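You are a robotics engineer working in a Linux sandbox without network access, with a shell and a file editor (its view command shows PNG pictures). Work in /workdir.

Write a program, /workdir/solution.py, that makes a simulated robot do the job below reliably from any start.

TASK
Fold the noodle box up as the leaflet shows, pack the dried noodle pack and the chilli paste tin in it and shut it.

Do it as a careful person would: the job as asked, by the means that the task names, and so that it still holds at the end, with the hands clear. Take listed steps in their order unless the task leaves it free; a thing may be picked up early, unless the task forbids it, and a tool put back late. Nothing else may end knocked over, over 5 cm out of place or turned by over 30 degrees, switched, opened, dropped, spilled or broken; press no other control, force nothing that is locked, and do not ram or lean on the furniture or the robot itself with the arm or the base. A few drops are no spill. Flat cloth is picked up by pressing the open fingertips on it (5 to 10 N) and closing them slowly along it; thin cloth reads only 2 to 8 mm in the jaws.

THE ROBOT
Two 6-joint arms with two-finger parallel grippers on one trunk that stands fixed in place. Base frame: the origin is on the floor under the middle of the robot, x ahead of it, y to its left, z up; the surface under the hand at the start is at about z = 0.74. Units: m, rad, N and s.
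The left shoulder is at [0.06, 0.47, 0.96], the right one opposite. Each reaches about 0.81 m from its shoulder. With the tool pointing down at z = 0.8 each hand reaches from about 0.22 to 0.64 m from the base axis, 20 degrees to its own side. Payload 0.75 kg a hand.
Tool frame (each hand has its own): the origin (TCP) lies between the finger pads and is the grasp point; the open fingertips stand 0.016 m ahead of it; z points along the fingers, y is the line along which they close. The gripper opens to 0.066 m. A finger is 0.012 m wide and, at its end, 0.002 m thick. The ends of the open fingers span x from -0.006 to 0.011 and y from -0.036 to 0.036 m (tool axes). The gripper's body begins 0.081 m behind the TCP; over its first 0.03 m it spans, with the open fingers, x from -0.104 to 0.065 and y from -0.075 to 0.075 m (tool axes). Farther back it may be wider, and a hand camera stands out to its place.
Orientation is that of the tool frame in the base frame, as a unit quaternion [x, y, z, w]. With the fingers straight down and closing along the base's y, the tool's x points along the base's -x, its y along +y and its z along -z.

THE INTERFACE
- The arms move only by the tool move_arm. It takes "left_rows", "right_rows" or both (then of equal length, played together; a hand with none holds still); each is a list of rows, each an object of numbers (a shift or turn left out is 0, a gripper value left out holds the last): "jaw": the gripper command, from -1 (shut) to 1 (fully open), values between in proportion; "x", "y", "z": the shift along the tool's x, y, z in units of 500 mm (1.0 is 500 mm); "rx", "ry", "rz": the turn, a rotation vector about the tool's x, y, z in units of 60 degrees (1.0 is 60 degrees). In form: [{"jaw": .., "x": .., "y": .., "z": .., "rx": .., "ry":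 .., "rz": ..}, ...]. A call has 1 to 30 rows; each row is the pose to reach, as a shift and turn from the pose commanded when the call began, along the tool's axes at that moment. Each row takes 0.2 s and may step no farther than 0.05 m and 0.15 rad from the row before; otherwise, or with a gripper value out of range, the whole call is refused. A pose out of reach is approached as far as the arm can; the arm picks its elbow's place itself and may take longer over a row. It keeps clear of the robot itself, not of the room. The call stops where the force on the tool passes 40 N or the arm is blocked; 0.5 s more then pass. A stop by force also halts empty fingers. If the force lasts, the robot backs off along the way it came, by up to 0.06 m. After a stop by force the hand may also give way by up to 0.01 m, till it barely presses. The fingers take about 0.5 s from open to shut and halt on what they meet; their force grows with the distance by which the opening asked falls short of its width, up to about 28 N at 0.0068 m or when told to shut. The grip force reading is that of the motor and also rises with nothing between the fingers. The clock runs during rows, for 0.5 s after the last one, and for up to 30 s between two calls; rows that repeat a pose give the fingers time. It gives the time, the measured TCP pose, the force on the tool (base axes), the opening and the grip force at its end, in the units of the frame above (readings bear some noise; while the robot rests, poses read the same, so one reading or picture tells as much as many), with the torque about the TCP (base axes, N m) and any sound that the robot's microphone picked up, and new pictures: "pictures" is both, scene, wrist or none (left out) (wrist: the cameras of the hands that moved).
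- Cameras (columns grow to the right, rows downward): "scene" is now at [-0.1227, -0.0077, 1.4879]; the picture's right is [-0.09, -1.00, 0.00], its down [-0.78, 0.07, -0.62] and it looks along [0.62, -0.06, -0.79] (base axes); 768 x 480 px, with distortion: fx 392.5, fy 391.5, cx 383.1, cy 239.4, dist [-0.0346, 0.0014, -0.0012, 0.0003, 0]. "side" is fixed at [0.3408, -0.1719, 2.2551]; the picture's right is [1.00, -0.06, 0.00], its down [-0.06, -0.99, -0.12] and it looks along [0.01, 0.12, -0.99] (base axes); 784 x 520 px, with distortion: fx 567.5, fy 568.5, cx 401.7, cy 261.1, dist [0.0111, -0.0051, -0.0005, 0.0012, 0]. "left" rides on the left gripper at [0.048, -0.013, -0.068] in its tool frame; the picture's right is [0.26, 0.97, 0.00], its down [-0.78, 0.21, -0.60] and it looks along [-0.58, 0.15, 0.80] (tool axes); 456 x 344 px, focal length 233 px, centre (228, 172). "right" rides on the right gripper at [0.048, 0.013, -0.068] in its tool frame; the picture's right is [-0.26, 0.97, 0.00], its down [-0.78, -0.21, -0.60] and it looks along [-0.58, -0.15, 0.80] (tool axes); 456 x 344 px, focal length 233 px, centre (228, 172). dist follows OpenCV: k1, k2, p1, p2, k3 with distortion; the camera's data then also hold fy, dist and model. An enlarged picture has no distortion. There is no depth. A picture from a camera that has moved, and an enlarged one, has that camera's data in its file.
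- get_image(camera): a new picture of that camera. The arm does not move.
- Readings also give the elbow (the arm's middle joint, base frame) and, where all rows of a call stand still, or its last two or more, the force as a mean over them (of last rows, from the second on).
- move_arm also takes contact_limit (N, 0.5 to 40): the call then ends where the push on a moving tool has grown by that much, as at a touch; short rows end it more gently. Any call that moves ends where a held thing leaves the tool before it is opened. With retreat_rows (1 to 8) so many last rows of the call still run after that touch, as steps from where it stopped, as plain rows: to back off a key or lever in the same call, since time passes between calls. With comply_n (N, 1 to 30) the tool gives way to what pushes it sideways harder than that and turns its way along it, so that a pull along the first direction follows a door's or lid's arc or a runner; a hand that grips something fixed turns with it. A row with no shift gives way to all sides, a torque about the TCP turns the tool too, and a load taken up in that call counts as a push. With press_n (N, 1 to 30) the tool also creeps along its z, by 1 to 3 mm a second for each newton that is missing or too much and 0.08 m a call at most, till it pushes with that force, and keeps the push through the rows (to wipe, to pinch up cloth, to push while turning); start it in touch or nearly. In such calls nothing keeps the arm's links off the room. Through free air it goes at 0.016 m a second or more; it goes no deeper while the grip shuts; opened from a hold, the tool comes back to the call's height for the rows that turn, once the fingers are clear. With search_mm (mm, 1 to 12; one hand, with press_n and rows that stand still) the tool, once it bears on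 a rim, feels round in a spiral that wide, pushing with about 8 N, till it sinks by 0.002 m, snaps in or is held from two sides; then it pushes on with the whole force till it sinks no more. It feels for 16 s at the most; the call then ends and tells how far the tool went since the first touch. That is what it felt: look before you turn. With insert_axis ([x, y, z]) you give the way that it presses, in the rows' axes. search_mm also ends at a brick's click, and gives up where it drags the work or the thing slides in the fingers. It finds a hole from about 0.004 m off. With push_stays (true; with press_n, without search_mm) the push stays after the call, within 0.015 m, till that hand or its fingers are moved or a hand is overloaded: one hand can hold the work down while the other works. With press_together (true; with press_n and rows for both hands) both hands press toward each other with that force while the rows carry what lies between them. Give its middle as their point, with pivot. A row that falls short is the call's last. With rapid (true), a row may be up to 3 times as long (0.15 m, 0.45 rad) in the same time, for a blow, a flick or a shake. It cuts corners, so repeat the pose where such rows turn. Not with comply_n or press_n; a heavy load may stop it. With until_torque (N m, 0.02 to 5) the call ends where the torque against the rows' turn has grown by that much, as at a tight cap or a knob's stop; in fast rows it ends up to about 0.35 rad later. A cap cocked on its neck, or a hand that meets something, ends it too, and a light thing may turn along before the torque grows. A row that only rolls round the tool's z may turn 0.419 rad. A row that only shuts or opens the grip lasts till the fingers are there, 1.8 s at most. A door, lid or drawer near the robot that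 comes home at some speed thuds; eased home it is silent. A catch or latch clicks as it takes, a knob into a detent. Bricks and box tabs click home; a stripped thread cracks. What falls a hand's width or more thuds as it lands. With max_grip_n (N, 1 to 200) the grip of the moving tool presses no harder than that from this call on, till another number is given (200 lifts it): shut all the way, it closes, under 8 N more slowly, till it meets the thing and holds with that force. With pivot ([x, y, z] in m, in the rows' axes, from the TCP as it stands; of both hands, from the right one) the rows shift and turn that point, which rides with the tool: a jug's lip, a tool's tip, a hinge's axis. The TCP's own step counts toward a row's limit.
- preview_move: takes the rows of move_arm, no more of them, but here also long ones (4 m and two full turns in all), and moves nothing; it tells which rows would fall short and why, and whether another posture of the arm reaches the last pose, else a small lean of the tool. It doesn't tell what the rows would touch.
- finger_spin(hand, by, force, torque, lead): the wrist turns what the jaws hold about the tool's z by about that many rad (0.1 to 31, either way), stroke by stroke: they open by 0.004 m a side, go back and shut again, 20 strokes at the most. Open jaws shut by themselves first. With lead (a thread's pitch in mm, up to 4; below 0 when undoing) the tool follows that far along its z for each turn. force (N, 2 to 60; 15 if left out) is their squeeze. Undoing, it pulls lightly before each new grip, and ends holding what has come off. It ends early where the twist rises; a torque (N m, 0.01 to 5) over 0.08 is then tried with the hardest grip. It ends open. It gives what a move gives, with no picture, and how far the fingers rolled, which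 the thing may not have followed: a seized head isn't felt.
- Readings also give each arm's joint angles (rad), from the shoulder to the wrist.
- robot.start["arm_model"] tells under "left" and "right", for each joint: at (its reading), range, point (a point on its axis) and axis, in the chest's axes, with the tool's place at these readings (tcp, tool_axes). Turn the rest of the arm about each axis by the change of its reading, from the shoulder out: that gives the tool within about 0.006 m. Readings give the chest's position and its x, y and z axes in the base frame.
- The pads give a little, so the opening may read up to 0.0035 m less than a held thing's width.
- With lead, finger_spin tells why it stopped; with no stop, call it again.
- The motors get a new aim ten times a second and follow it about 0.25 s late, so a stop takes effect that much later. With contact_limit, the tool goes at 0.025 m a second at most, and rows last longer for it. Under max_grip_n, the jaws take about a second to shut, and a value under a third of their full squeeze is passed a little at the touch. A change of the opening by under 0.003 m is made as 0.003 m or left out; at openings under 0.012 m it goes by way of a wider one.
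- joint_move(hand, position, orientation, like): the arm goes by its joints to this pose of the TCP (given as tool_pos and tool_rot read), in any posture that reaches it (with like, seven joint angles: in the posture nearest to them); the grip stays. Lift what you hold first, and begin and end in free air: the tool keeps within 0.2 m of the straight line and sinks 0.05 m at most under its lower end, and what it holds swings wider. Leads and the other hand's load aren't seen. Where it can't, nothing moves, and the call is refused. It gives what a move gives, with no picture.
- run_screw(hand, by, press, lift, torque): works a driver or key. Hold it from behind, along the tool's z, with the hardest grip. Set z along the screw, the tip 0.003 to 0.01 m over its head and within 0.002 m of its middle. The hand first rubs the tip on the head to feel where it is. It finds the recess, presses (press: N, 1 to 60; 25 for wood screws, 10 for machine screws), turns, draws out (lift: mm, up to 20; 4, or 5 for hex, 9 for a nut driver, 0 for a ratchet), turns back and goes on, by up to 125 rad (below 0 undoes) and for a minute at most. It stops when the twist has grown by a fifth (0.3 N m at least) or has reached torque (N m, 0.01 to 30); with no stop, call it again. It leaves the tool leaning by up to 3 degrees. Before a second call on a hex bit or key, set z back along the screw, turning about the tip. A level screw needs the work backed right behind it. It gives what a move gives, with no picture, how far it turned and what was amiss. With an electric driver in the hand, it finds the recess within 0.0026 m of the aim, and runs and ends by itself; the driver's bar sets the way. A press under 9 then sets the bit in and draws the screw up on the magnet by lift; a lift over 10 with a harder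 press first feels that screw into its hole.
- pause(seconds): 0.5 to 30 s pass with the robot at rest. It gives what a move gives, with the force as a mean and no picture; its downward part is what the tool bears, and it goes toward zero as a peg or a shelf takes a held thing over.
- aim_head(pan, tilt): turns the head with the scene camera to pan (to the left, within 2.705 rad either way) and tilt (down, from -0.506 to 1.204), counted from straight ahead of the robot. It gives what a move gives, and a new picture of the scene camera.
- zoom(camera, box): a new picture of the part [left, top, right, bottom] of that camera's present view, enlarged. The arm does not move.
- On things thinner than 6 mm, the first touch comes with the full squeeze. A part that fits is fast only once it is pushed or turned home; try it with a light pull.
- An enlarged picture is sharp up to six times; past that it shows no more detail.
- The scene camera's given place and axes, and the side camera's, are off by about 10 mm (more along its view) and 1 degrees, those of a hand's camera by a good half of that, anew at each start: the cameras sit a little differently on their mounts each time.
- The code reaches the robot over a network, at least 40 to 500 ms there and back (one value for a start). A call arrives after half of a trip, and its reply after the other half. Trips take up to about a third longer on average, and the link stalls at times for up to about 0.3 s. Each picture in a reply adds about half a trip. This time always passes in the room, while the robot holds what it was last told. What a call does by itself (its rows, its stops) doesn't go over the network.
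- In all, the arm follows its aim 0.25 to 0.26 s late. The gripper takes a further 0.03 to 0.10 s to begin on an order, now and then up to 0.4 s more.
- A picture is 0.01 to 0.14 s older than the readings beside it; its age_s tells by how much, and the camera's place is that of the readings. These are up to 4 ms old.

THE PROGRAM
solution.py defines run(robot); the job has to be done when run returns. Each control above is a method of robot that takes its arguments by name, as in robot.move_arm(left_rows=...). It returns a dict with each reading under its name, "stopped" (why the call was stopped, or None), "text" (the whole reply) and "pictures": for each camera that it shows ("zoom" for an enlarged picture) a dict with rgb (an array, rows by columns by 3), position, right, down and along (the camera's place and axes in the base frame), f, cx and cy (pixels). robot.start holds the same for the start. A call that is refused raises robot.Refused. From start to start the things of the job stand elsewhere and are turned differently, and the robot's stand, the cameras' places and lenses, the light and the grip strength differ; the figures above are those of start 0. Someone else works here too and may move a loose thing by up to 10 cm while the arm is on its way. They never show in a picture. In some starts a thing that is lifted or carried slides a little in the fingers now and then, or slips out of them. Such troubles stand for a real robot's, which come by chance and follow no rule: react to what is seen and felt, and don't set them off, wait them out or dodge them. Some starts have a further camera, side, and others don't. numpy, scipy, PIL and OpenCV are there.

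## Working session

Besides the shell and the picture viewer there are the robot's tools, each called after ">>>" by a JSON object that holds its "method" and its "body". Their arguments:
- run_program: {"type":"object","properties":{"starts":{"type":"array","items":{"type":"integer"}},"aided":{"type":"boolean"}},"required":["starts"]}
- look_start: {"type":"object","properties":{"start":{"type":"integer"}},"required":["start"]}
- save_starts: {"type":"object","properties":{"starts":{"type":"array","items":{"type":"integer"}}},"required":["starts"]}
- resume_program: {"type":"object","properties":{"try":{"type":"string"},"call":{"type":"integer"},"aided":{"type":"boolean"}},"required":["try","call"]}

Start 0 reads:
clock: 0.0
left_tool_pos: [0.3574, 0.2169, 1.0683]
left_tool_rot: [0.002, 1.0, 0.005, -0.006]
left_contact_force: [0.2, 0.6, 0.5]
left_ft_torque: [-0.01, 0.0, 0.03]
left_grip_width: 0.066
left_grasp_force: 0.1
left_joint angles: [0.705, 0.117, 0.0, 1.398, 0.0, 1.644, 0.702]
left_elbow: [0.1321, 0.409, 1.2511]
right_tool_pos: [0.3448, -0.072, 0.9659]
right_tool_rot: [-0.002, 1.0, -0.007, -0.005]
right_contact_force: [0.4, -0.5, -0.4]
right_ft_torque: [-0.06, 0.0, -0.01]
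right_grip_width: 0.066
right_grasp_force: 0.0
right_joint angles: [0.949, 0.492, 0.0, 1.18, 0.0, 1.485, 0.946]
right_elbow: [0.1729, -0.312, 1.1961]
chest position: [-0.0, -0.0001, 0.96]
chest axes: [[1.0, 0.0, 0.0], [0.0, 1.0, 0.0], [0.0, 0.0, 1.0]]
head pan, tilt: [-0.091, 0.904]
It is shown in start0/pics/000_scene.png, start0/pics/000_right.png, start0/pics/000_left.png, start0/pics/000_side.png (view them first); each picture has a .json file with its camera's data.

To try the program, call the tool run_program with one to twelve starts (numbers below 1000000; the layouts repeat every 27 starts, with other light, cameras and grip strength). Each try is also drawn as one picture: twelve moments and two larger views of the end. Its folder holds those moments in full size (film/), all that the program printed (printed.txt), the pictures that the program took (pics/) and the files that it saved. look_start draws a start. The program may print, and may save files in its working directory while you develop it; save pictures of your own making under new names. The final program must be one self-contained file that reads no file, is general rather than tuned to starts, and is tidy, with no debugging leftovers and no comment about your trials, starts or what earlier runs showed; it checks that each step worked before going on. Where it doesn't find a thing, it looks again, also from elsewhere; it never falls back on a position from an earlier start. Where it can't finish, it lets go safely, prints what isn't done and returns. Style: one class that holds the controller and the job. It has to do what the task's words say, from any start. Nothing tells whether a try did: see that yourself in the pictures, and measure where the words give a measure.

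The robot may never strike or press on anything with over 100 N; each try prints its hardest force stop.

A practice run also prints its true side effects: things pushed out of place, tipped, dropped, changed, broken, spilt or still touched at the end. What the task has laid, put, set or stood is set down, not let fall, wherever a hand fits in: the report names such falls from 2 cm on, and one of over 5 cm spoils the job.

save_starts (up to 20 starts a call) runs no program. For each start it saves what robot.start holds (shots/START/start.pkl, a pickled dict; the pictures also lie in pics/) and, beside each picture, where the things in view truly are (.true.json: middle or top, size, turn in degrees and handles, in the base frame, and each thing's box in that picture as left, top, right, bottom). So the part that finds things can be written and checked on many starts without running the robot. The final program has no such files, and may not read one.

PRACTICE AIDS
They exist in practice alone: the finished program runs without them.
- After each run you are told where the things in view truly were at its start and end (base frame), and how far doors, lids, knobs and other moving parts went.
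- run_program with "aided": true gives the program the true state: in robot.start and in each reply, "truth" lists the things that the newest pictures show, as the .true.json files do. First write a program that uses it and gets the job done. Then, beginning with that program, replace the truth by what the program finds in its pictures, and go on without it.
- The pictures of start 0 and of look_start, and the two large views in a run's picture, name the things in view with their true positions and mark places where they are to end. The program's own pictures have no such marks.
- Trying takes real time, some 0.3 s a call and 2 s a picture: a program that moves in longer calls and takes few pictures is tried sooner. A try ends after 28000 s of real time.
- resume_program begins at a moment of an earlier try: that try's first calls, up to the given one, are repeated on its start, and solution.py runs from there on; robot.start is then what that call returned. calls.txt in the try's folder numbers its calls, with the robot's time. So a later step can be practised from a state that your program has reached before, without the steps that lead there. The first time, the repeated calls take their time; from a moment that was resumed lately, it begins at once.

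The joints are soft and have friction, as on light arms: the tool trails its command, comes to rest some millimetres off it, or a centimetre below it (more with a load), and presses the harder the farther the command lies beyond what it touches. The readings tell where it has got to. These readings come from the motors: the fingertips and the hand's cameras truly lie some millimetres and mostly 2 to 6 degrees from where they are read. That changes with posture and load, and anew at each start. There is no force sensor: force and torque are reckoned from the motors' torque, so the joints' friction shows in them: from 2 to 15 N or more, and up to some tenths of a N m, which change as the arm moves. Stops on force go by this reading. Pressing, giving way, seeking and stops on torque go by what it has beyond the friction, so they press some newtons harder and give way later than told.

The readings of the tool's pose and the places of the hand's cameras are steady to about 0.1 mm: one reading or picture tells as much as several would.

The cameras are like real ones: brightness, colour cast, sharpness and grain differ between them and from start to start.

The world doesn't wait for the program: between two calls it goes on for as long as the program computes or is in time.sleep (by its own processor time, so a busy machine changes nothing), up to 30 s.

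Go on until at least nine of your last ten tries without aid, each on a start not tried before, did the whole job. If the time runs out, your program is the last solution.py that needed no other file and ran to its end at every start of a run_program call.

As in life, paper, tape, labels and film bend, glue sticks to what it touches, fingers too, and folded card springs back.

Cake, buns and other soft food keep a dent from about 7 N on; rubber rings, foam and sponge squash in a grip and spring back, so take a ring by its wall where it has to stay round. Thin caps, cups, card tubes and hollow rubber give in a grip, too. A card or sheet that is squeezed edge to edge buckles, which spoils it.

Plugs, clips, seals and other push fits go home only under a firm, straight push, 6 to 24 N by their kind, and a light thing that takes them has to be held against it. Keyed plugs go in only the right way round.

```bash
cd /workdir; ls -laR . | head -60; cat start0/pics/*.json; nproc; free -g; python3 -c "import cv2, numpy, scipy; print(cv2.__version__, numpy.__version__, scipy.__version__)"; pip list 2>/dev/null
```

```text
.:
total 16
drwxr-xr-x  4 agent agent 4096 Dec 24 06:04 .
drwxr-xr-x 22 root  root  4096 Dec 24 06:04 ..
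drwxr-xr-x  2 agent agent 4096 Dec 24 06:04 pics
drwxr-xr-x  3 agent agent 4096 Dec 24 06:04 start0

./pics:
total 8
drwxr-xr-x 2 agent agent 4096 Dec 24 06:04 .
drwxr-xr-x 4 agent agent 4096 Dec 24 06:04 ..

./start0:
total 12
drwxr-xr-x 3 agent agent 4096 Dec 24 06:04 .
drwxr-xr-x 4 agent agent 4096 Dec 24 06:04 ..
drwxr-xr-x 2 agent agent 4096 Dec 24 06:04 pics

./start0/pics:
total 1368
drwxr-xr-x 2 agent agent   4096 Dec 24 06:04 .
drwxr-xr-x 3 agent agent   4096 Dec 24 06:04 ..
-rw-r--r-- 1 agent agent    198 Jan  1  1970 000_left.json
-rw-r--r-- 1 agent agent 246261 Jan  1  1970 000_left.png
-rw-r--r-- 1 agent agent    198 Jan  1  1970 000_right.json
-rw-r--r-- 1 agent agent 225632 Jan  1  1970 000_right.png
-rw-r--r-- 1 agent agent    279 Jan  1  1970 000_scene.json
-rw-r--r-- 1 agent agent 417965 Jan  1  1970 000_scene.png
-rw-r--r-- 1 agent agent    278 Jan  1  1970 000_side.json
-rw-r--r-- 1 agent agent 473122 Jan  1  1970 000_side.png
{"position": [0.3111, 0.2037, 1.1367], "right": [-0.2518, 0.9676, 0.0141], "down": [0.7847, 0.1956, 0.5882], "along": [0.5664, 0.1592, -0.8086], "f": 233.3, "cx": 228.0, "cy": 172.0, "age_s": 0.029}{"position": [0.2981, -0.0585, 1.0342], "right": [0.2532, 0.9673, -0.0161], "down": [0.7828, -0.195, 0.591], "along": [0.5685, -0.1621, -0.8066], "f": 233.3, "cx": 228.0, "cy": 172.0, "age_s": 0.04}{"position": [-0.1227, -0.0077, 1.4879], "right": [-0.0905, -0.9959, 0.0], "down": [-0.7824, 0.0711, -0.6187], "along": [0.6161, -0.056, -0.7856], "f": 392.5, "cx": 383.1, "cy": 239.4, "fy": 391.5, "dist": [-0.0346, 0.0014, -0.0012, 0.0003, 0], "model": "radial", "age_s": 0.044}{"position": [0.3408, -0.1719, 2.2551], "right": [0.9981, -0.0612, 0.0], "down": [-0.0607, -0.9906, -0.1225], "along": [0.0075, 0.1223, -0.9925], "f": 567.5, "cx": 401.7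, "cy": 261.1, "fy": 568.5, "dist": [0.0111, -0.0051, -0.0005, 0.0012, 0], "model": "radial", "age_s": 0.057}2
               total        used        free      shared  buff/cache   available
Mem:               3           0           3           0           0           3
Swap:              0           0           0
4.12.0 2.3.5 1.16.1
```

View /workdir/start0/pics/000_scene.png

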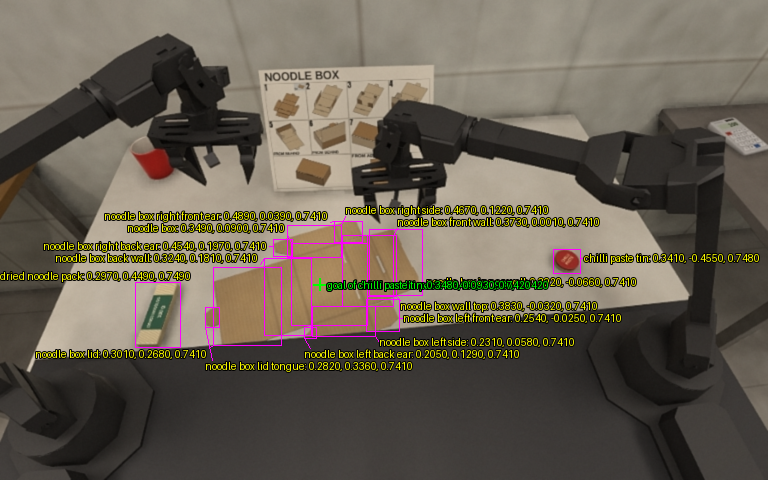

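View /workdir/start0/pics/000_side.png

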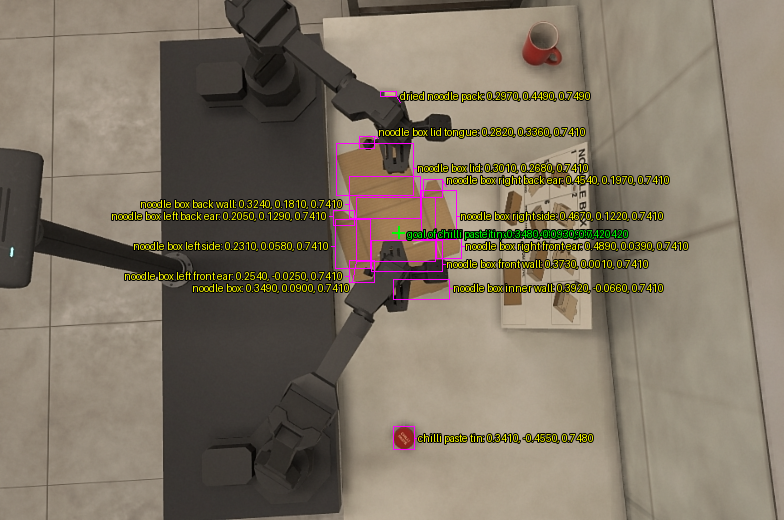

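View /workdir/start0/pics/000_left.png

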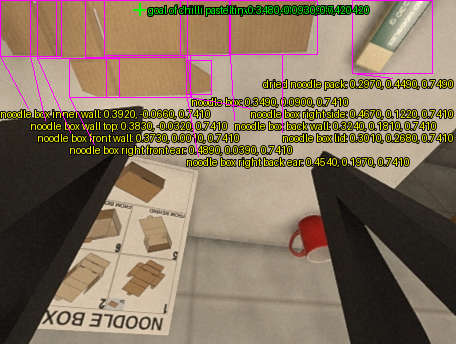

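View /workdir/start0/pics/000_right.png

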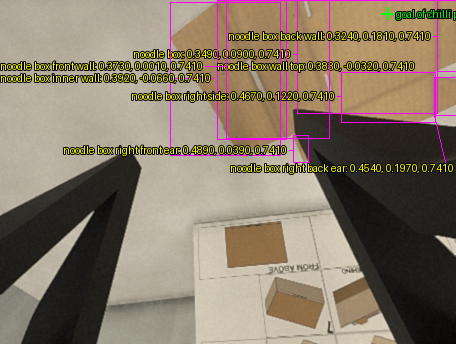

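>>> {"method": "save_starts", "body": {"starts": [0,1,2,3,4,5,6,7,8,9,10,11,12,13,14,15,16,17,18,19]}}

```text
shots/0: start.pkl, pics/000_scene.true.json, pics/000_right.true.json, pics/000_left.true.json, pics/000_side.true.json
shots/1: start.pkl, pics/000_scene.true.json, pics/000_right.true.json, pics/000_left.true.json, pics/000_side.true.json
shots/2: start.pkl, pics/000_scene.true.json, pics/000_right.true.json, pics/000_left.true.json, pics/000_side.true.json
shots/3: start.pkl, pics/000_scene.true.json, pics/000_right.true.json, pics/000_left.true.json, pics/000_side.true.json
shots/4: start.pkl, pics/000_scene.true.json, pics/000_right.true.json, pics/000_left.true.json, pics/000_side.true.json
shots/5: start.pkl, pics/000_scene.true.json, pics/000_right.true.json, pics/000_left.true.json, pics/000_side.true.json
shots/6: start.pkl, pics/000_scene.true.json, pics/000_right.true.json, pics/000_left.true.json, pics/000_side.true.json
shots/7: start.pkl, pics/000_scene.true.json, pics/000_right.true.json, pics/000_left.true.json, pics/000_side.true.json
shots/8: start.pkl, pics/000_scene.true.json, pics/000_right.true.json, pics/000_left.true.json, pics/000_side.true.json
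shots/9: start.pkl, pics/000_scene.true.json, pics/000_right.true.json, pics/000_left.true.json, pics/000_side.true.json
shots/10: start.pkl, pics/000_scene.true.json, pics/000_right.true.json, pics/000_left.true.json, pics/000_side.true.json
shots/11: start.pkl, pics/000_scene.true.json, pics/000_right.true.json, pics/000_left.true.json, pics/000_side.true.json
shots/12: start.pkl, pics/000_scene.true.json, pics/000_right.true.json, pics/000_left.true.json, pics/000_side.true.json
shots/13: start.pkl, pics/000_scene.true.json, pics/000_right.true.json, pics/000_left.true.json, pics/000_side.true.json
shots/14: start.pkl, pics/000_scene.true.json, pics/000_right.true.json, pics/000_left.true.json, pics/000_side.true.json
shots/15: start.pkl, pics/000_scene.true.json, pics/000_right.true.json, pics/000_left.true.json, pics/000_side.true.json
shots/16: start.pkl, pics/000_scene.true.json, pics/000_right.true.json, pics/000_left.true.json, pics/000_side.true.json
shots/17: start.pkl, pics/000_scene.true.json, pics/000_right.true.json, pics/000_left.true.json, pics/000_side.true.json
shots/18: start.pkl, pics/000_scene.true.json, pics/000_right.true.json, pics/000_left.true.json, pics/000_side.true.json
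shots/19: start.pkl, pics/000_scene.true.json, pics/000_right.true.json, pics/000_left.true.json, pics/000_side.true.json
```

>>> {"method": "save_starts", "body": {"starts": [20,21,22,23,24,25,26]}}

```text
shots/20: start.pkl, pics/000_scene.true.json, pics/000_right.true.json, pics/000_left.true.json, pics/000_side.true.json
shots/21: start.pkl, pics/000_scene.true.json, pics/000_right.true.json, pics/000_left.true.json, pics/000_side.true.json
shots/22: start.pkl, pics/000_scene.true.json, pics/000_right.true.json, pics/000_left.true.json, pics/000_side.true.json
shots/23: start.pkl, pics/000_scene.true.json, pics/000_right.true.json, pics/000_left.true.json, pics/000_side.true.json
shots/24: start.pkl, pics/000_scene.true.json, pics/000_right.true.json, pics/000_left.true.json, pics/000_side.true.json
shots/25: start.pkl, pics/000_scene.true.json, pics/000_right.true.json, pics/000_left.true.json, pics/000_side.true.json
shots/26: start.pkl, pics/000_scene.true.json, pics/000_right.true.json, pics/000_left.true.json, pics/000_side.true.json
```

```bash
cd /workdir; ls shots/0 shots/0/pics; cat shots/0/pics/000_scene.true.json; python3 -c "
import pickle
s=pickle.load(open('shots/0/start.pkl','rb'))
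for k,v in s.items():
    if k=='pictures':
        for c,p in v.items(): print(c,{a:(b.shape if hasattr(b,'shape') and b.ndim==3 else b) for a,b in p.items()})
    else: print(k,repr(v))
"
```

```text
shots/0:
pics
start.pkl

shots/0/pics:
000_left.json
000_left.png
000_left.true.json
000_right.json
000_right.png
000_right.true.json
000_scene.json
000_scene.png
000_scene.true.json
000_side.json
000_side.png
000_side.true.json
{"time_s": 0.0, "things": [{"name": "noodle box", "centre": [0.349, 0.09, 0.741], "size": [0.182, 0.122, 0.002], "yaw": 15.0, "tilt": 0, "foot_top_z": [0.74, 0.742], "box": [291, 243, 367, 325]}, {"name": "dried noodle pack", "centre": [0.297, 0.449, 0.749], "size": [0.145, 0.046, 0.019], "yaw": -4.0, "tilt": 0, "foot_top_z": [0.74, 0.759], "box": [135, 282, 180, 347]}, {"name": "noodle box inside", "top": [0.348, 0.093, 0.742], "size": [0.156, 0.086], "yaw": 15.0}, {"name": "chilli paste tin", "centre": [0.341, -0.455, 0.748], "size": [0.054, 0.054, 0.017], "yaw": -50.0, "tilt": 0, "foot_top_z": [0.74, 0.757], "box": [553, 249, 580, 273]}, {"name": "noodle box inner wall", "centre": [0.392, -0.066, 0.741], "handles": [[0.398, -0.088, 0.741]], "moves": "turns", "axis": [-0.96, -0.26, 0.0], "pivot": [0.384, -0.036, 0.741], "now": -0.0, "shut_open": [90.0, 0.0], "box": [369, 229, 422, 295]}, {"name": "noodle box wall top", "centre": [0.383, -0.032, 0.741], "moves": "turns", "axis": [-0.96, -0.26, 0.0], "pivot": [0.381, -0.029, 0.741], "now": -0.0, "shut_open": [90.0, 0.0], "box": [367, 235, 396, 296]}, {"name": "noodle box front wall", "centre": [0.373, 0.001, 0.741], "moves": "turns", "axis": [-0.96, -0.26, 0.0], "pivot": [0.365, 0.031, 0.741], "now": -0.0, "shut_open": [90.0, 0.0], "box": [342, 235, 393, 306]}, {"name": "noodle box left front ear",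 "centre": [0.254, -0.025, 0.741], "handles": [[0.272, -0.042, 0.741]], "moves": "turns", "axis": [-0.96, -0.26, 0.0], "pivot": [0.246, 0.001, 0.741], "now": -0.0, "shut_open": [90.0, 0.0], "box": [366, 299, 399, 331]}, {"name": "noodle box left side", "centre": [0.231, 0.058, 0.741], "moves": "turns", "axis": [-0.26, 0.96, 0.0], "pivot": [0.261, 0.066, 0.741], "now": 0.0, "shut_open": [90.0, 0.0], "box": [312, 306, 375, 336]}, {"name": "noodle box right front ear", "centre": [0.489, 0.039, 0.741], "handles": [[0.49, 0.018, 0.741]], "moves": "turns", "axis": [-0.96, -0.26, 0.0], "pivot": [0.483, 0.066, 0.741], "now": -0.0, "shut_open": [90.0, 0.0], "box": [334, 221, 362, 242]}, {"name": "noodle box right side", "centre": [0.467, 0.122, 0.741], "moves": "turns", "axis": [0.26, -0.96, 0.0], "pivot": [0.437, 0.114, 0.741], "now": 0.0, "shut_open": [90.0, 0.0], "box": [287, 225, 341, 257]}, {"name": "noodle box left back ear", "centre": [0.205, 0.129, 0.741], "handles": [[0.201, 0.14, 0.741]], "moves": "turns", "axis": [0.96, 0.26, 0.0], "pivot": [0.213, 0.114, 0.741], "now": 0.0, "shut_open": [90.0, 0.0], "box": [304, 327, 316, 338]}, {"name": "noodle box back wall", "centre": [0.324, 0.181, 0.741], "moves": "turns", "axis": [0.96, 0.26, 0.0], "pivot": [0.333, 0.149, 0.741], "now": -0.0, "shut_open": [90.0, 0.0], "box": [264, 258, 311, 335]}, {"name": "noodle box lid", "centre": [0.301, 0.268, 0.741], "moves": "turns", "axis": [0.96, 0.26, 0.0], "pivot": [0.316, 0.211, 0.741], "now": 0.0, "shut_open": [90.0, 0.0], "box": [213, 267, 281, 345]}, {"name": "noodle box right back ear", "centre": [0.454, 0.197, 0.741], "handles": [[0.456, 0.209, 0.741]], "moves": "turns", "axis": [0.96, 0.26, 0.0], "pivot": [0.454, 0.18, 0.741], "now": 0.0, "shut_open": [90.0, 0.0], "box": [273,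 239, 292, 256]}, {"name": "noodle box lid tongue", "centre": [0.282, 0.336, 0.741], "handles": [[0.28, 0.342, 0.741]], "moves": "turns", "axis": [0.96, 0.26, 0.0], "pivot": [0.285, 0.324, 0.741], "now": 0.0, "shut_open": [90.0, 0.0], "box": [205, 307, 219, 327]}]}stopped None
text 'clock: 0.0\nleft_tool_pos: [0.3574, 0.2169, 1.0683]\nleft_tool_rot: [0.002, 1.0, 0.005, -0.006]\nleft_contact_force: [0.2, 0.6, 0.5]\nleft_ft_torque: [-0.01, 0.0, 0.03]\nleft_grip_width: 0.066\nleft_grasp_force: 0.1\nleft_joint angles: [0.705, 0.117, 0.0, 1.398, 0.0, 1.644, 0.702]\nleft_elbow: [0.1321, 0.409, 1.2511]\nright_tool_pos: [0.3448, -0.072, 0.9659]\nright_tool_rot: [-0.002, 1.0, -0.007, -0.005]\nright_contact_force: [0.4, -0.5, -0.4]\nright_ft_torque: [-0.06, 0.0, -0.01]\nright_grip_width: 0.066\nright_grasp_force: 0.0\nright_joint angles: [0.949, 0.492, 0.0, 1.18, 0.0, 1.485, 0.946]\nright_elbow: [0.1729, -0.312, 1.1961]\nchest position: [-0.0, -0.0001, 0.96]\nchest axes: [[1.0, 0.0, 0.0], [0.0, 1.0, 0.0], [0.0, 0.0, 1.0]]\nhead pan, tilt: [-0.091, 0.904]'
clock 0.0
left_tool_pos [0.3574, 0.2169, 1.0683]
left_tool_rot [0.002, 1.0, 0.005, -0.006]
left_contact_force [0.2, 0.6, 0.5]
left_ft_torque [-0.01, 0.0, 0.03]
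left_grip_width 0.066
left_grasp_force 0.1
left_joint angles [0.705, 0.117, 0.0, 1.398, 0.0, 1.644, 0.702]
left_elbow [0.1321, 0.409, 1.2511]
right_tool_pos [0.3448, -0.072, 0.9659]
right_tool_rot [-0.002, 1.0, -0.007, -0.005]
right_contact_force [0.4, -0.5, -0.4]
right_ft_torque [-0.06, 0.0, -0.01]
right_grip_width 0.066
right_grasp_force 0.0
right_joint angles [0.949, 0.492, 0.0, 1.18, 0.0, 1.485, 0.946]
right_elbow [0.1729, -0.312, 1.1961]
chest position [-0.0, -0.0001, 0.96]
chest axes [[1.0, 0.0, 0.0], [0.0, 1.0, 0.0], [0.0, 0.0, 1.0]]
head pan, tilt [-0.091, 0.904]
scene {'position': array([-0.1227, -0.0077,  1.4879]), 'right': array([-0.0905, -0.9959,  0.    ]), 'down': array([-0.7824,  0.0711, -0.6187]), 'along': array([ 0.6161, -0.056 , -0.7856]), 'f': 392.5, 'cx': 383.1, 'cy': 239.4, 'fy': 391.5, 'dist': array([-0.0346,  0.0014, -0.0012,  0.0003,  0.    ]), 'model': 'radial', 'age_s': 0.044, 'rgb': (480, 768, 3)}
right {'position': array([ 0.2981, -0.0585,  1.0342]), 'right': array([ 0.2532,  0.9673, -0.0161]), 'down': array([ 0.7828, -0.195 ,  0.591 ]), 'along': array([ 0.5685, -0.1621, -0.8066]), 'f': 233.3, 'cx': 228.0, 'cy': 172.0, 'age_s': 0.04, 'rgb': (344, 456, 3)}
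left {'position': array([0.3111, 0.2037, 1.1367]), 'right': array([-0.2518,  0.9676,  0.0141]), 'down': array([0.7847, 0.1956, 0.5882]), 'along': array([ 0.5664,  0.1592, -0.8086]), 'f': 233.3, 'cx': 228.0, 'cy': 172.0, 'age_s': 0.029, 'rgb': (344, 456, 3)}
side {'position': array([ 0.3408, -0.1719,  2.2551]), 'right': array([ 0.9981, -0.0612,  0.    ]), 'down': array([-0.0607, -0.9906, -0.1225]), 'along': array([ 0.0075,  0.1223, -0.9925]), 'f': 567.5, 'cx': 401.7, 'cy': 261.1, 'fy': 568.5, 'dist': array([ 0.0111, -0.0051, -0.0005,  0.0012,  0.    ]), 'model': 'radial', 'age_s': 0.057, 'rgb': (520, 784, 3)}
arm_model {'left': {'at': [0.70529, 0.11694, 0.00017, 1.39731, 0.0, 1.64445, 0.70127], 'range': [[-3.05433, 3.05433], [-1.81514, 1.22173], [0.0, 0.0], [0.03491, 3.10669], [-3.05433, 3.05433], [-1.8326, 2.19911], [-3.05433, 3.05433]], 'point': [[0.06, 0.47, -0.048], [0.06, 0.47, 0.0], [0.06, 0.47, 0.0], [0.1317, 0.409, 0.291], [0.2837, 0.2795, 0.3023], [0.3598, 0.2148, 0.308], [0.3584, 0.216, 0.2033]], 'axis': [[0.0, 0.0, -1.0], [0.6482, 0.7615, 0.0], [0.0, 0.0, 0.0], [0.6482, 0.7615, 0.0], [-0.7602, 0.6472, -0.0566], [0.6482, 0.7615, 0.0], [0.0129, -0.011, 0.9999]], 'slides': [False, False, False, False, False, False, False], 'tcp': [0.3573, 0.217, 0.1083], 'tool_axes': [[-0.9999, 0.0031, 0.0122], [0.0033, 0.9999, 0.011], [-0.0121, 0.011, -0.9999]]}, 'right': {'at': [0.94998, 0.49306, 0.0, 1.17967, 0.00052, 1.48615, 0.9451], 'range': [[-3.05433, 3.05433], [-1.81514, 1.22173], [0.0, 0.0], [0.03491, 3.10669], [-3.05433, 3.05433], [-1.8326, 2.19911], [-3.05433, 3.05433]], 'point': [[0.06, -0.47, -0.048], [0.06, -0.47, 0.0], [0.06, -0.47, 0.0], [0.1731, -0.3118, 0.2361], [0.2888, -0.15, 0.2158], [0.3467, -0.0691, 0.2056], [0.3456, -0.0705, 0.1009]], 'axis': [[0.0, 0.0, 1.0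], [-0.8134, 0.5817, 0.0], [0.0, 0.0, 0.0], [-0.8134, 0.5817, 0.0], [0.5786, 0.8092, -0.1016], [-0.8134, 0.5817, 0.0006], [-0.0104, -0.0136, -0.9999]], 'slides': [False, False, False, False, False, False, False], 'tcp': [0.3447, -0.0718, 0.0059], 'tool_axes': [[-0.9999, -0.004, 0.0097], [-0.0041, 0.9999, -0.0136], [-0.0096, -0.0136, -0.9999]]}}
```

```bash
cd /workdir; mkdir -p tools tmp; cat > tools/ov.py <<'E'
import json,pickle,numpy as np,cv2
ims=[]
for s in range(27):
    st=pickle.load(open(f'shots/{s}/start.pkl','rb'))
    th={}
    for c in ['scene','side','left','right']:
        try:
            for t in json.load(open(f'shots/{s}/pics/000_{c}.true.json'))['things']: th.setdefault(t['name'],t)
        except Exception as e: pass
    print(s,list(st['pictures']), st['chest position'], st['head pan, tilt'])
    for n,t in th.items():
        if n.startswith('noodle box ') and n!='noodle box inside': continue
        print('   ',n,t.get('centre',t.get('top')),t.get('size'),t.get('yaw'))
    print('    parts',len([n for n in th if n.startswith('noodle box ')]))
    im=st['pictures']['scene']['rgb'][:,:,::-1].copy()
    cv2.putText(im,str(s),(10,30),0,1,(0,255,255),2)
    ims.append(cv2.resize(im,(640,400)))
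for k in range(3):
    g=np.vstack([np.hstack(ims[9*k+3*r:9*k+3*r+3]) for r in range(3)])
    cv2.imwrite(f'tmp/ov{k}.jpg',g)
E
python3 tools/ov.py
```

```text
0 ['scene', 'right', 'left', 'side'] [-0.0, -0.0001, 0.96] [-0.091, 0.904]
    noodle box [0.349, 0.09, 0.741] [0.182, 0.122, 0.002] 15.0
    dried noodle pack [0.297, 0.449, 0.749] [0.145, 0.046, 0.019] -4.0
    noodle box inside [0.348, 0.093, 0.742] [0.156, 0.086] 15.0
    chilli paste tin [0.341, -0.455, 0.748] [0.054, 0.054, 0.017] -50.0
    parts 13
1 ['scene', 'right', 'left', 'side'] [0.0001, 0.0001, 0.9597] [0.112, 1.14]
    noodle box [0.412, 0.05, 0.741] [0.182, 0.122, 0.002] 160.0
    dried noodle pack [0.449, 0.437, 0.749] [0.145, 0.046, 0.019] -53.0
    noodle box inside [0.411, 0.047, 0.742] [0.156, 0.086] 160.0
    chilli paste tin [0.337, -0.212, 0.75] [0.054, 0.054, 0.017] 42.0
    parts 13
2 ['scene', 'right', 'left', 'side'] [-0.0001, -0.0, 0.9599] [0.155, 0.956]
    noodle box [0.383, -0.01, 0.741] [0.182, 0.122, 0.002] -25.0
    dried noodle pack [0.356, 0.412, 0.749] [0.145, 0.046, 0.019] 54.0
    noodle box inside [0.385, -0.007, 0.742] [0.156, 0.086] -25.0
    chilli paste tin [0.579, -0.218, 0.748] [0.054, 0.054, 0.017] 85.0
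    parts 13
3 ['scene', 'right', 'left', 'side'] [0.0, 0.0001, 0.96] [0.01, 0.798]
    noodle box [0.339, 0.032, 0.741] [0.182, 0.122, 0.002] -146.0
    dried noodle pack [0.392, 0.463, 0.749] [0.145, 0.046, 0.019] -123.0
    noodle box inside [0.34, 0.029, 0.742] [0.156, 0.086] -146.0
    chilli paste tin [0.333, -0.255, 0.748] [0.054, 0.054, 0.017] 66.0
    parts 13
4 ['scene', 'right', 'left', 'side'] [-0.0001, 0.0, 0.96] [-0.183, 0.951]
    noodle box [0.421, 0.048, 0.741] [0.182, 0.122, 0.002] 146.0
    dried noodle pack [0.385, 0.323, 0.749] [0.145, 0.046, 0.019] -3.0
    noodle box inside [0.419, 0.045, 0.742] [0.156, 0.086] 146.0
    chilli paste tin [0.517, -0.334, 0.748] [0.054, 0.054, 0.017] 82.0
    parts 13
5 ['scene', 'right', 'left', 'side'] [-0.0003, -0.0001, 0.96] [-0.049, 1.124]
    noodle box [0.371, -0.018, 0.741] [0.182, 0.122, 0.002] -40.0
    dried noodle pack [0.432, 0.34, 0.749] [0.145, 0.046, 0.019] 49.0
    noodle box inside [0.372, -0.016, 0.742] [0.156, 0.086] -40.0
    chilli paste tin [0.279, -0.37, 0.748] [0.054, 0.054, 0.017] -99.0
    leaflet [0.742, -0.118, 0.873] [0.42, 0.193, 0.265] -97.0
    parts 12
6 ['scene', 'right', 'left', 'side'] [0.0002, 0.0002, 0.9601] [0.185, 0.763]
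    noodle box [0.42, -0.045, 0.741] [0.182, 0.122, 0.002] 170.0
    dried noodle pack [0.367, 0.402, 0.749] [0.145, 0.046, 0.019] 80.0
    noodle box inside [0.419, -0.047, 0.742] [0.156, 0.086] 170.0
    chilli paste tin [0.459, -0.44, 0.748] [0.054, 0.054, 0.017] -48.0
    parts 13
7 ['scene', 'right', 'left', 'side'] [-0.0, 0.0002, 0.9601] [-0.047, 0.969]
    noodle box [0.375, -0.042, 0.741] [0.182, 0.122, 0.002] -171.0
    dried noodle pack [0.363, 0.346, 0.749] [0.145, 0.046, 0.019] 82.0
    noodle box inside [0.375, -0.045, 0.742] [0.156, 0.086] -171.0
    chilli paste tin [0.397, -0.331, 0.75] [0.054, 0.054, 0.017] -90.0
    parts 13
8 ['scene', 'right', 'left', 'side'] [0.0002, -0.0, 0.9601] [0.035, 0.782]
    noodle box [0.436, 0.047, 0.741] [0.182, 0.122, 0.002] 173.0
    dried noodle pack [0.568, 0.292, 0.749] [0.145, 0.046, 0.019] -54.0
    noodle box inside [0.435, 0.044, 0.742] [0.156, 0.086] 173.0
    chilli paste tin [0.317, -0.319, 0.748] [0.054, 0.054, 0.017] -157.0
    parts 13
9 ['scene', 'right', 'left', 'side'] [0.0001, -0.0001, 0.96] [-0.096, 0.785]
    noodle box [0.455, 0.039, 0.741] [0.182, 0.122, 0.002] 180.0
    dried noodle pack [0.473, 0.302, 0.749] [0.145, 0.046, 0.019] -168.0
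    noodle box inside [0.455, 0.036, 0.742] [0.156, 0.086] 180.0
    chilli paste tin [0.54, -0.267, 0.748] [0.054, 0.054, 0.017] -127.0
    parts 11
10 ['scene', 'right', 'left', 'side'] [-0.0001, 0.0, 0.9599] [0.284, 1.084]
    noodle box [0.377, 0.103, 0.741] [0.182, 0.122, 0.002] -179.0
    dried noodle pack [0.547, 0.346, 0.749] [0.145, 0.046, 0.019] -39.0
    noodle box inside [0.377, 0.1, 0.742] [0.156, 0.086] -179.0
    chilli paste tin [0.409, -0.337, 0.748] [0.054, 0.054, 0.017] 180.0
    parts 13
11 ['scene', 'right', 'left', 'side'] [-0.0001, 0.0001, 0.9599] [0.166, 1.044]
    noodle box [0.37, 0.105, 0.741] [0.182, 0.122, 0.002] -155.0
    dried noodle pack [0.365, 0.444, 0.749] [0.145, 0.046, 0.019] -118.0
    noodle box inside [0.371, 0.103, 0.742] [0.156, 0.086] -155.0
    chilli paste tin [0.518, -0.339, 0.748] [0.054, 0.054, 0.017] -59.0
    parts 13
12 ['scene', 'right', 'left', 'side'] [-0.0001, -0.0, 0.96] [-0.14, 0.801]
    noodle box [0.439, 0.017, 0.741] [0.182, 0.122, 0.002] 155.0
    dried noodle pack [0.506, 0.382, 0.749] [0.145, 0.046, 0.019] 132.0
    noodle box inside [0.438, 0.015, 0.742] [0.156, 0.086] 155.0
    chilli paste tin [0.406, -0.31, 0.748] [0.054, 0.054, 0.017] -167.0
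    parts 13
13 ['scene', 'right', 'left', 'side'] [0.0, 0.0001, 0.96] [-0.08, 1.089]
    noodle box [0.374, -0.02, 0.741] [0.182, 0.122, 0.002] 148.0
    dried noodle pack [0.47, 0.297, 0.749] [0.145, 0.046, 0.019] 125.0
    noodle box inside [0.373, -0.023, 0.742] [0.156, 0.086] 148.0
    chilli paste tin [0.509, -0.357, 0.748] [0.054, 0.054, 0.017] 71.0
    parts 13
14 ['scene', 'right', 'left', 'side'] [-0.0, -0.0001, 0.9599] [0.126, 1.012]
    noodle box [0.347, 0.141, 0.741] [0.182, 0.122, 0.002] 150.0
    dried noodle pack [0.36, 0.545, 0.749] [0.145, 0.046, 0.019] 88.0
    noodle box inside [0.346, 0.138, 0.742] [0.156, 0.086] 150.0
    chilli paste tin [0.506, -0.306, 0.748] [0.054, 0.054, 0.017] 122.0
    parts 13
15 ['scene', 'right', 'left', 'side'] [0.0, -0.0, 0.96] [0.225, 1.045]
    noodle box [0.423, 0.042, 0.741] [0.182, 0.122, 0.002] -169.0
    dried noodle pack [0.34, 0.369, 0.749] [0.145, 0.046, 0.019] -112.0
    noodle box inside [0.424, 0.039, 0.742] [0.156, 0.086] -169.0
    chilli paste tin [0.322, -0.342, 0.748] [0.054, 0.054, 0.017] 21.0
    parts 13
16 ['scene', 'right', 'left', 'side'] [-0.0001, -0.0002, 0.9603] [0.084, 1.035]
    noodle box [0.449, -0.014, 0.741] [0.182, 0.122, 0.002] -177.0
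    dried noodle pack [0.525, 0.363, 0.749] [0.145, 0.046, 0.019] -138.0
    noodle box inside [0.449, -0.016, 0.742] [0.156, 0.086] -177.0
    chilli paste tin [0.473, -0.365, 0.748] [0.054, 0.054, 0.017] 9.0
    parts 13
17 ['scene', 'right', 'left', 'side'] [0.0001, 0.0001, 0.9601] [-0.239, 0.836]
    noodle box [0.35, 0.146, 0.741] [0.182, 0.122, 0.002] -164.0
    dried noodle pack [0.437, 0.378, 0.749] [0.145, 0.046, 0.019] -57.0
    noodle box inside [0.351, 0.143, 0.742] [0.156, 0.086] -164.0
    chilli paste tin [0.345, -0.393, 0.748] [0.054, 0.054, 0.017] -145.0
    parts 13
18 ['scene', 'right', 'left', 'side'] [-0.0003, 0.0, 0.9601] [0.028, 0.977]
    noodle box [0.447, 0.017, 0.741] [0.182, 0.122, 0.002] -170.0
    dried noodle pack [0.453, 0.313, 0.749] [0.145, 0.046, 0.019] -78.0
    noodle box inside [0.448, 0.015, 0.742] [0.156, 0.086] -170.0
    chilli paste tin [0.535, -0.357, 0.748] [0.054, 0.054, 0.017] 83.0
    parts 13
19 ['scene', 'right', 'left', 'side'] [0.0001, -0.0, 0.96] [0.18, 0.813]
    noodle box [0.406, 0.007, 0.741] [0.182, 0.122, 0.002] 165.0
    dried noodle pack [0.49, 0.358, 0.749] [0.145, 0.046, 0.019] 123.0
    noodle box inside [0.405, 0.004, 0.742] [0.156, 0.086] 165.0
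    chilli paste tin [0.467, -0.406, 0.748] [0.054, 0.054, 0.017] -108.0
    parts 13
20 ['scene', 'right', 'left', 'side'] [0.0001, 0.0, 0.9602] [0.014, 0.74]
    noodle box [0.443, 0.11, 0.741] [0.182, 0.122, 0.002] 158.0
    dried noodle pack [0.518, 0.465, 0.749] [0.145, 0.046, 0.019] 162.0
    noodle box inside [0.442, 0.108, 0.742] [0.156, 0.086] 158.0
    chilli paste tin [0.445, -0.302, 0.748] [0.054, 0.054, 0.017] -138.0
    parts 13
21 ['scene', 'right', 'left', 'side'] [-0.0, 0.0002, 0.9599] [-0.052, 0.787]
    noodle box [0.478, 0.015, 0.741] [0.182, 0.122, 0.002] 175.0
    dried noodle pack [0.516, 0.361, 0.749] [0.145, 0.046, 0.019] -13.0
    noodle box inside [0.477, 0.012, 0.742] [0.156, 0.086] 175.0
    chilli paste tin [0.478, -0.355, 0.748] [0.054, 0.054, 0.017] -119.0
    parts 13
22 ['scene', 'right', 'left', 'side'] [-0.0001, 0.0, 0.9599] [0.264, 1.042]
    noodle box [0.35, 0.145, 0.741] [0.182, 0.122, 0.002] -28.0
    dried noodle pack [0.299, 0.369, 0.749] [0.145, 0.046, 0.019] -98.0
    noodle box inside [0.352, 0.148, 0.742] [0.156, 0.086] -28.0
    chilli paste tin [0.358, -0.347, 0.748] [0.054, 0.054, 0.017] -77.0
    parts 13
23 ['scene', 'right', 'left', 'side'] [0.0002, 0.0, 0.9599] [0.257, 0.894]
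    noodle box [0.397, 0.004, 0.741] [0.182, 0.122, 0.002] 155.0
    dried noodle pack [0.367, 0.331, 0.749] [0.145, 0.046, 0.019] 38.0
    noodle box inside [0.395, 0.002, 0.742] [0.156, 0.086] 155.0
    chilli paste tin [0.418, -0.346, 0.748] [0.054, 0.054, 0.017] 53.0
    parts 13
24 ['scene', 'right', 'left', 'side'] [-0.0002, 0.0, 0.96] [0.206, 1.133]
    noodle box [0.428, -0.071, 0.741] [0.182, 0.122, 0.002] 169.0
    dried noodle pack [0.372, 0.369, 0.749] [0.145, 0.046, 0.019] -28.0
    noodle box inside [0.427, -0.074, 0.742] [0.156, 0.086] 169.0
    chilli paste tin [0.507, -0.313, 0.748] [0.054, 0.054, 0.017] 72.0
    parts 13
25 ['scene', 'right', 'left', 'side'] [-0.0, 0.0001, 0.9599] [0.143, 0.974]
    noodle box [0.381, 0.05, 0.741] [0.182, 0.122, 0.002] -159.0
    dried noodle pack [0.229, 0.396, 0.749] [0.145, 0.046, 0.019] -84.0
    noodle box inside [0.382, 0.048, 0.742] [0.156, 0.086] -159.0
    chilli paste tin [0.366, -0.386, 0.748] [0.054, 0.054, 0.017] -46.0
    parts 13
26 ['scene', 'right', 'left', 'side'] [-0.0001, 0.0001, 0.9601] [0.08, 0.965]
    noodle box [0.449, 0.093, 0.741] [0.182, 0.122, 0.002] -3.0
    dried noodle pack [0.44, 0.448, 0.749] [0.145, 0.046, 0.019] 81.0
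    noodle box inside [0.449, 0.096, 0.742] [0.156, 0.086] -3.0
    chilli paste tin [0.441, -0.31, 0.748] [0.054, 0.054, 0.017] -152.0
    parts 13
```

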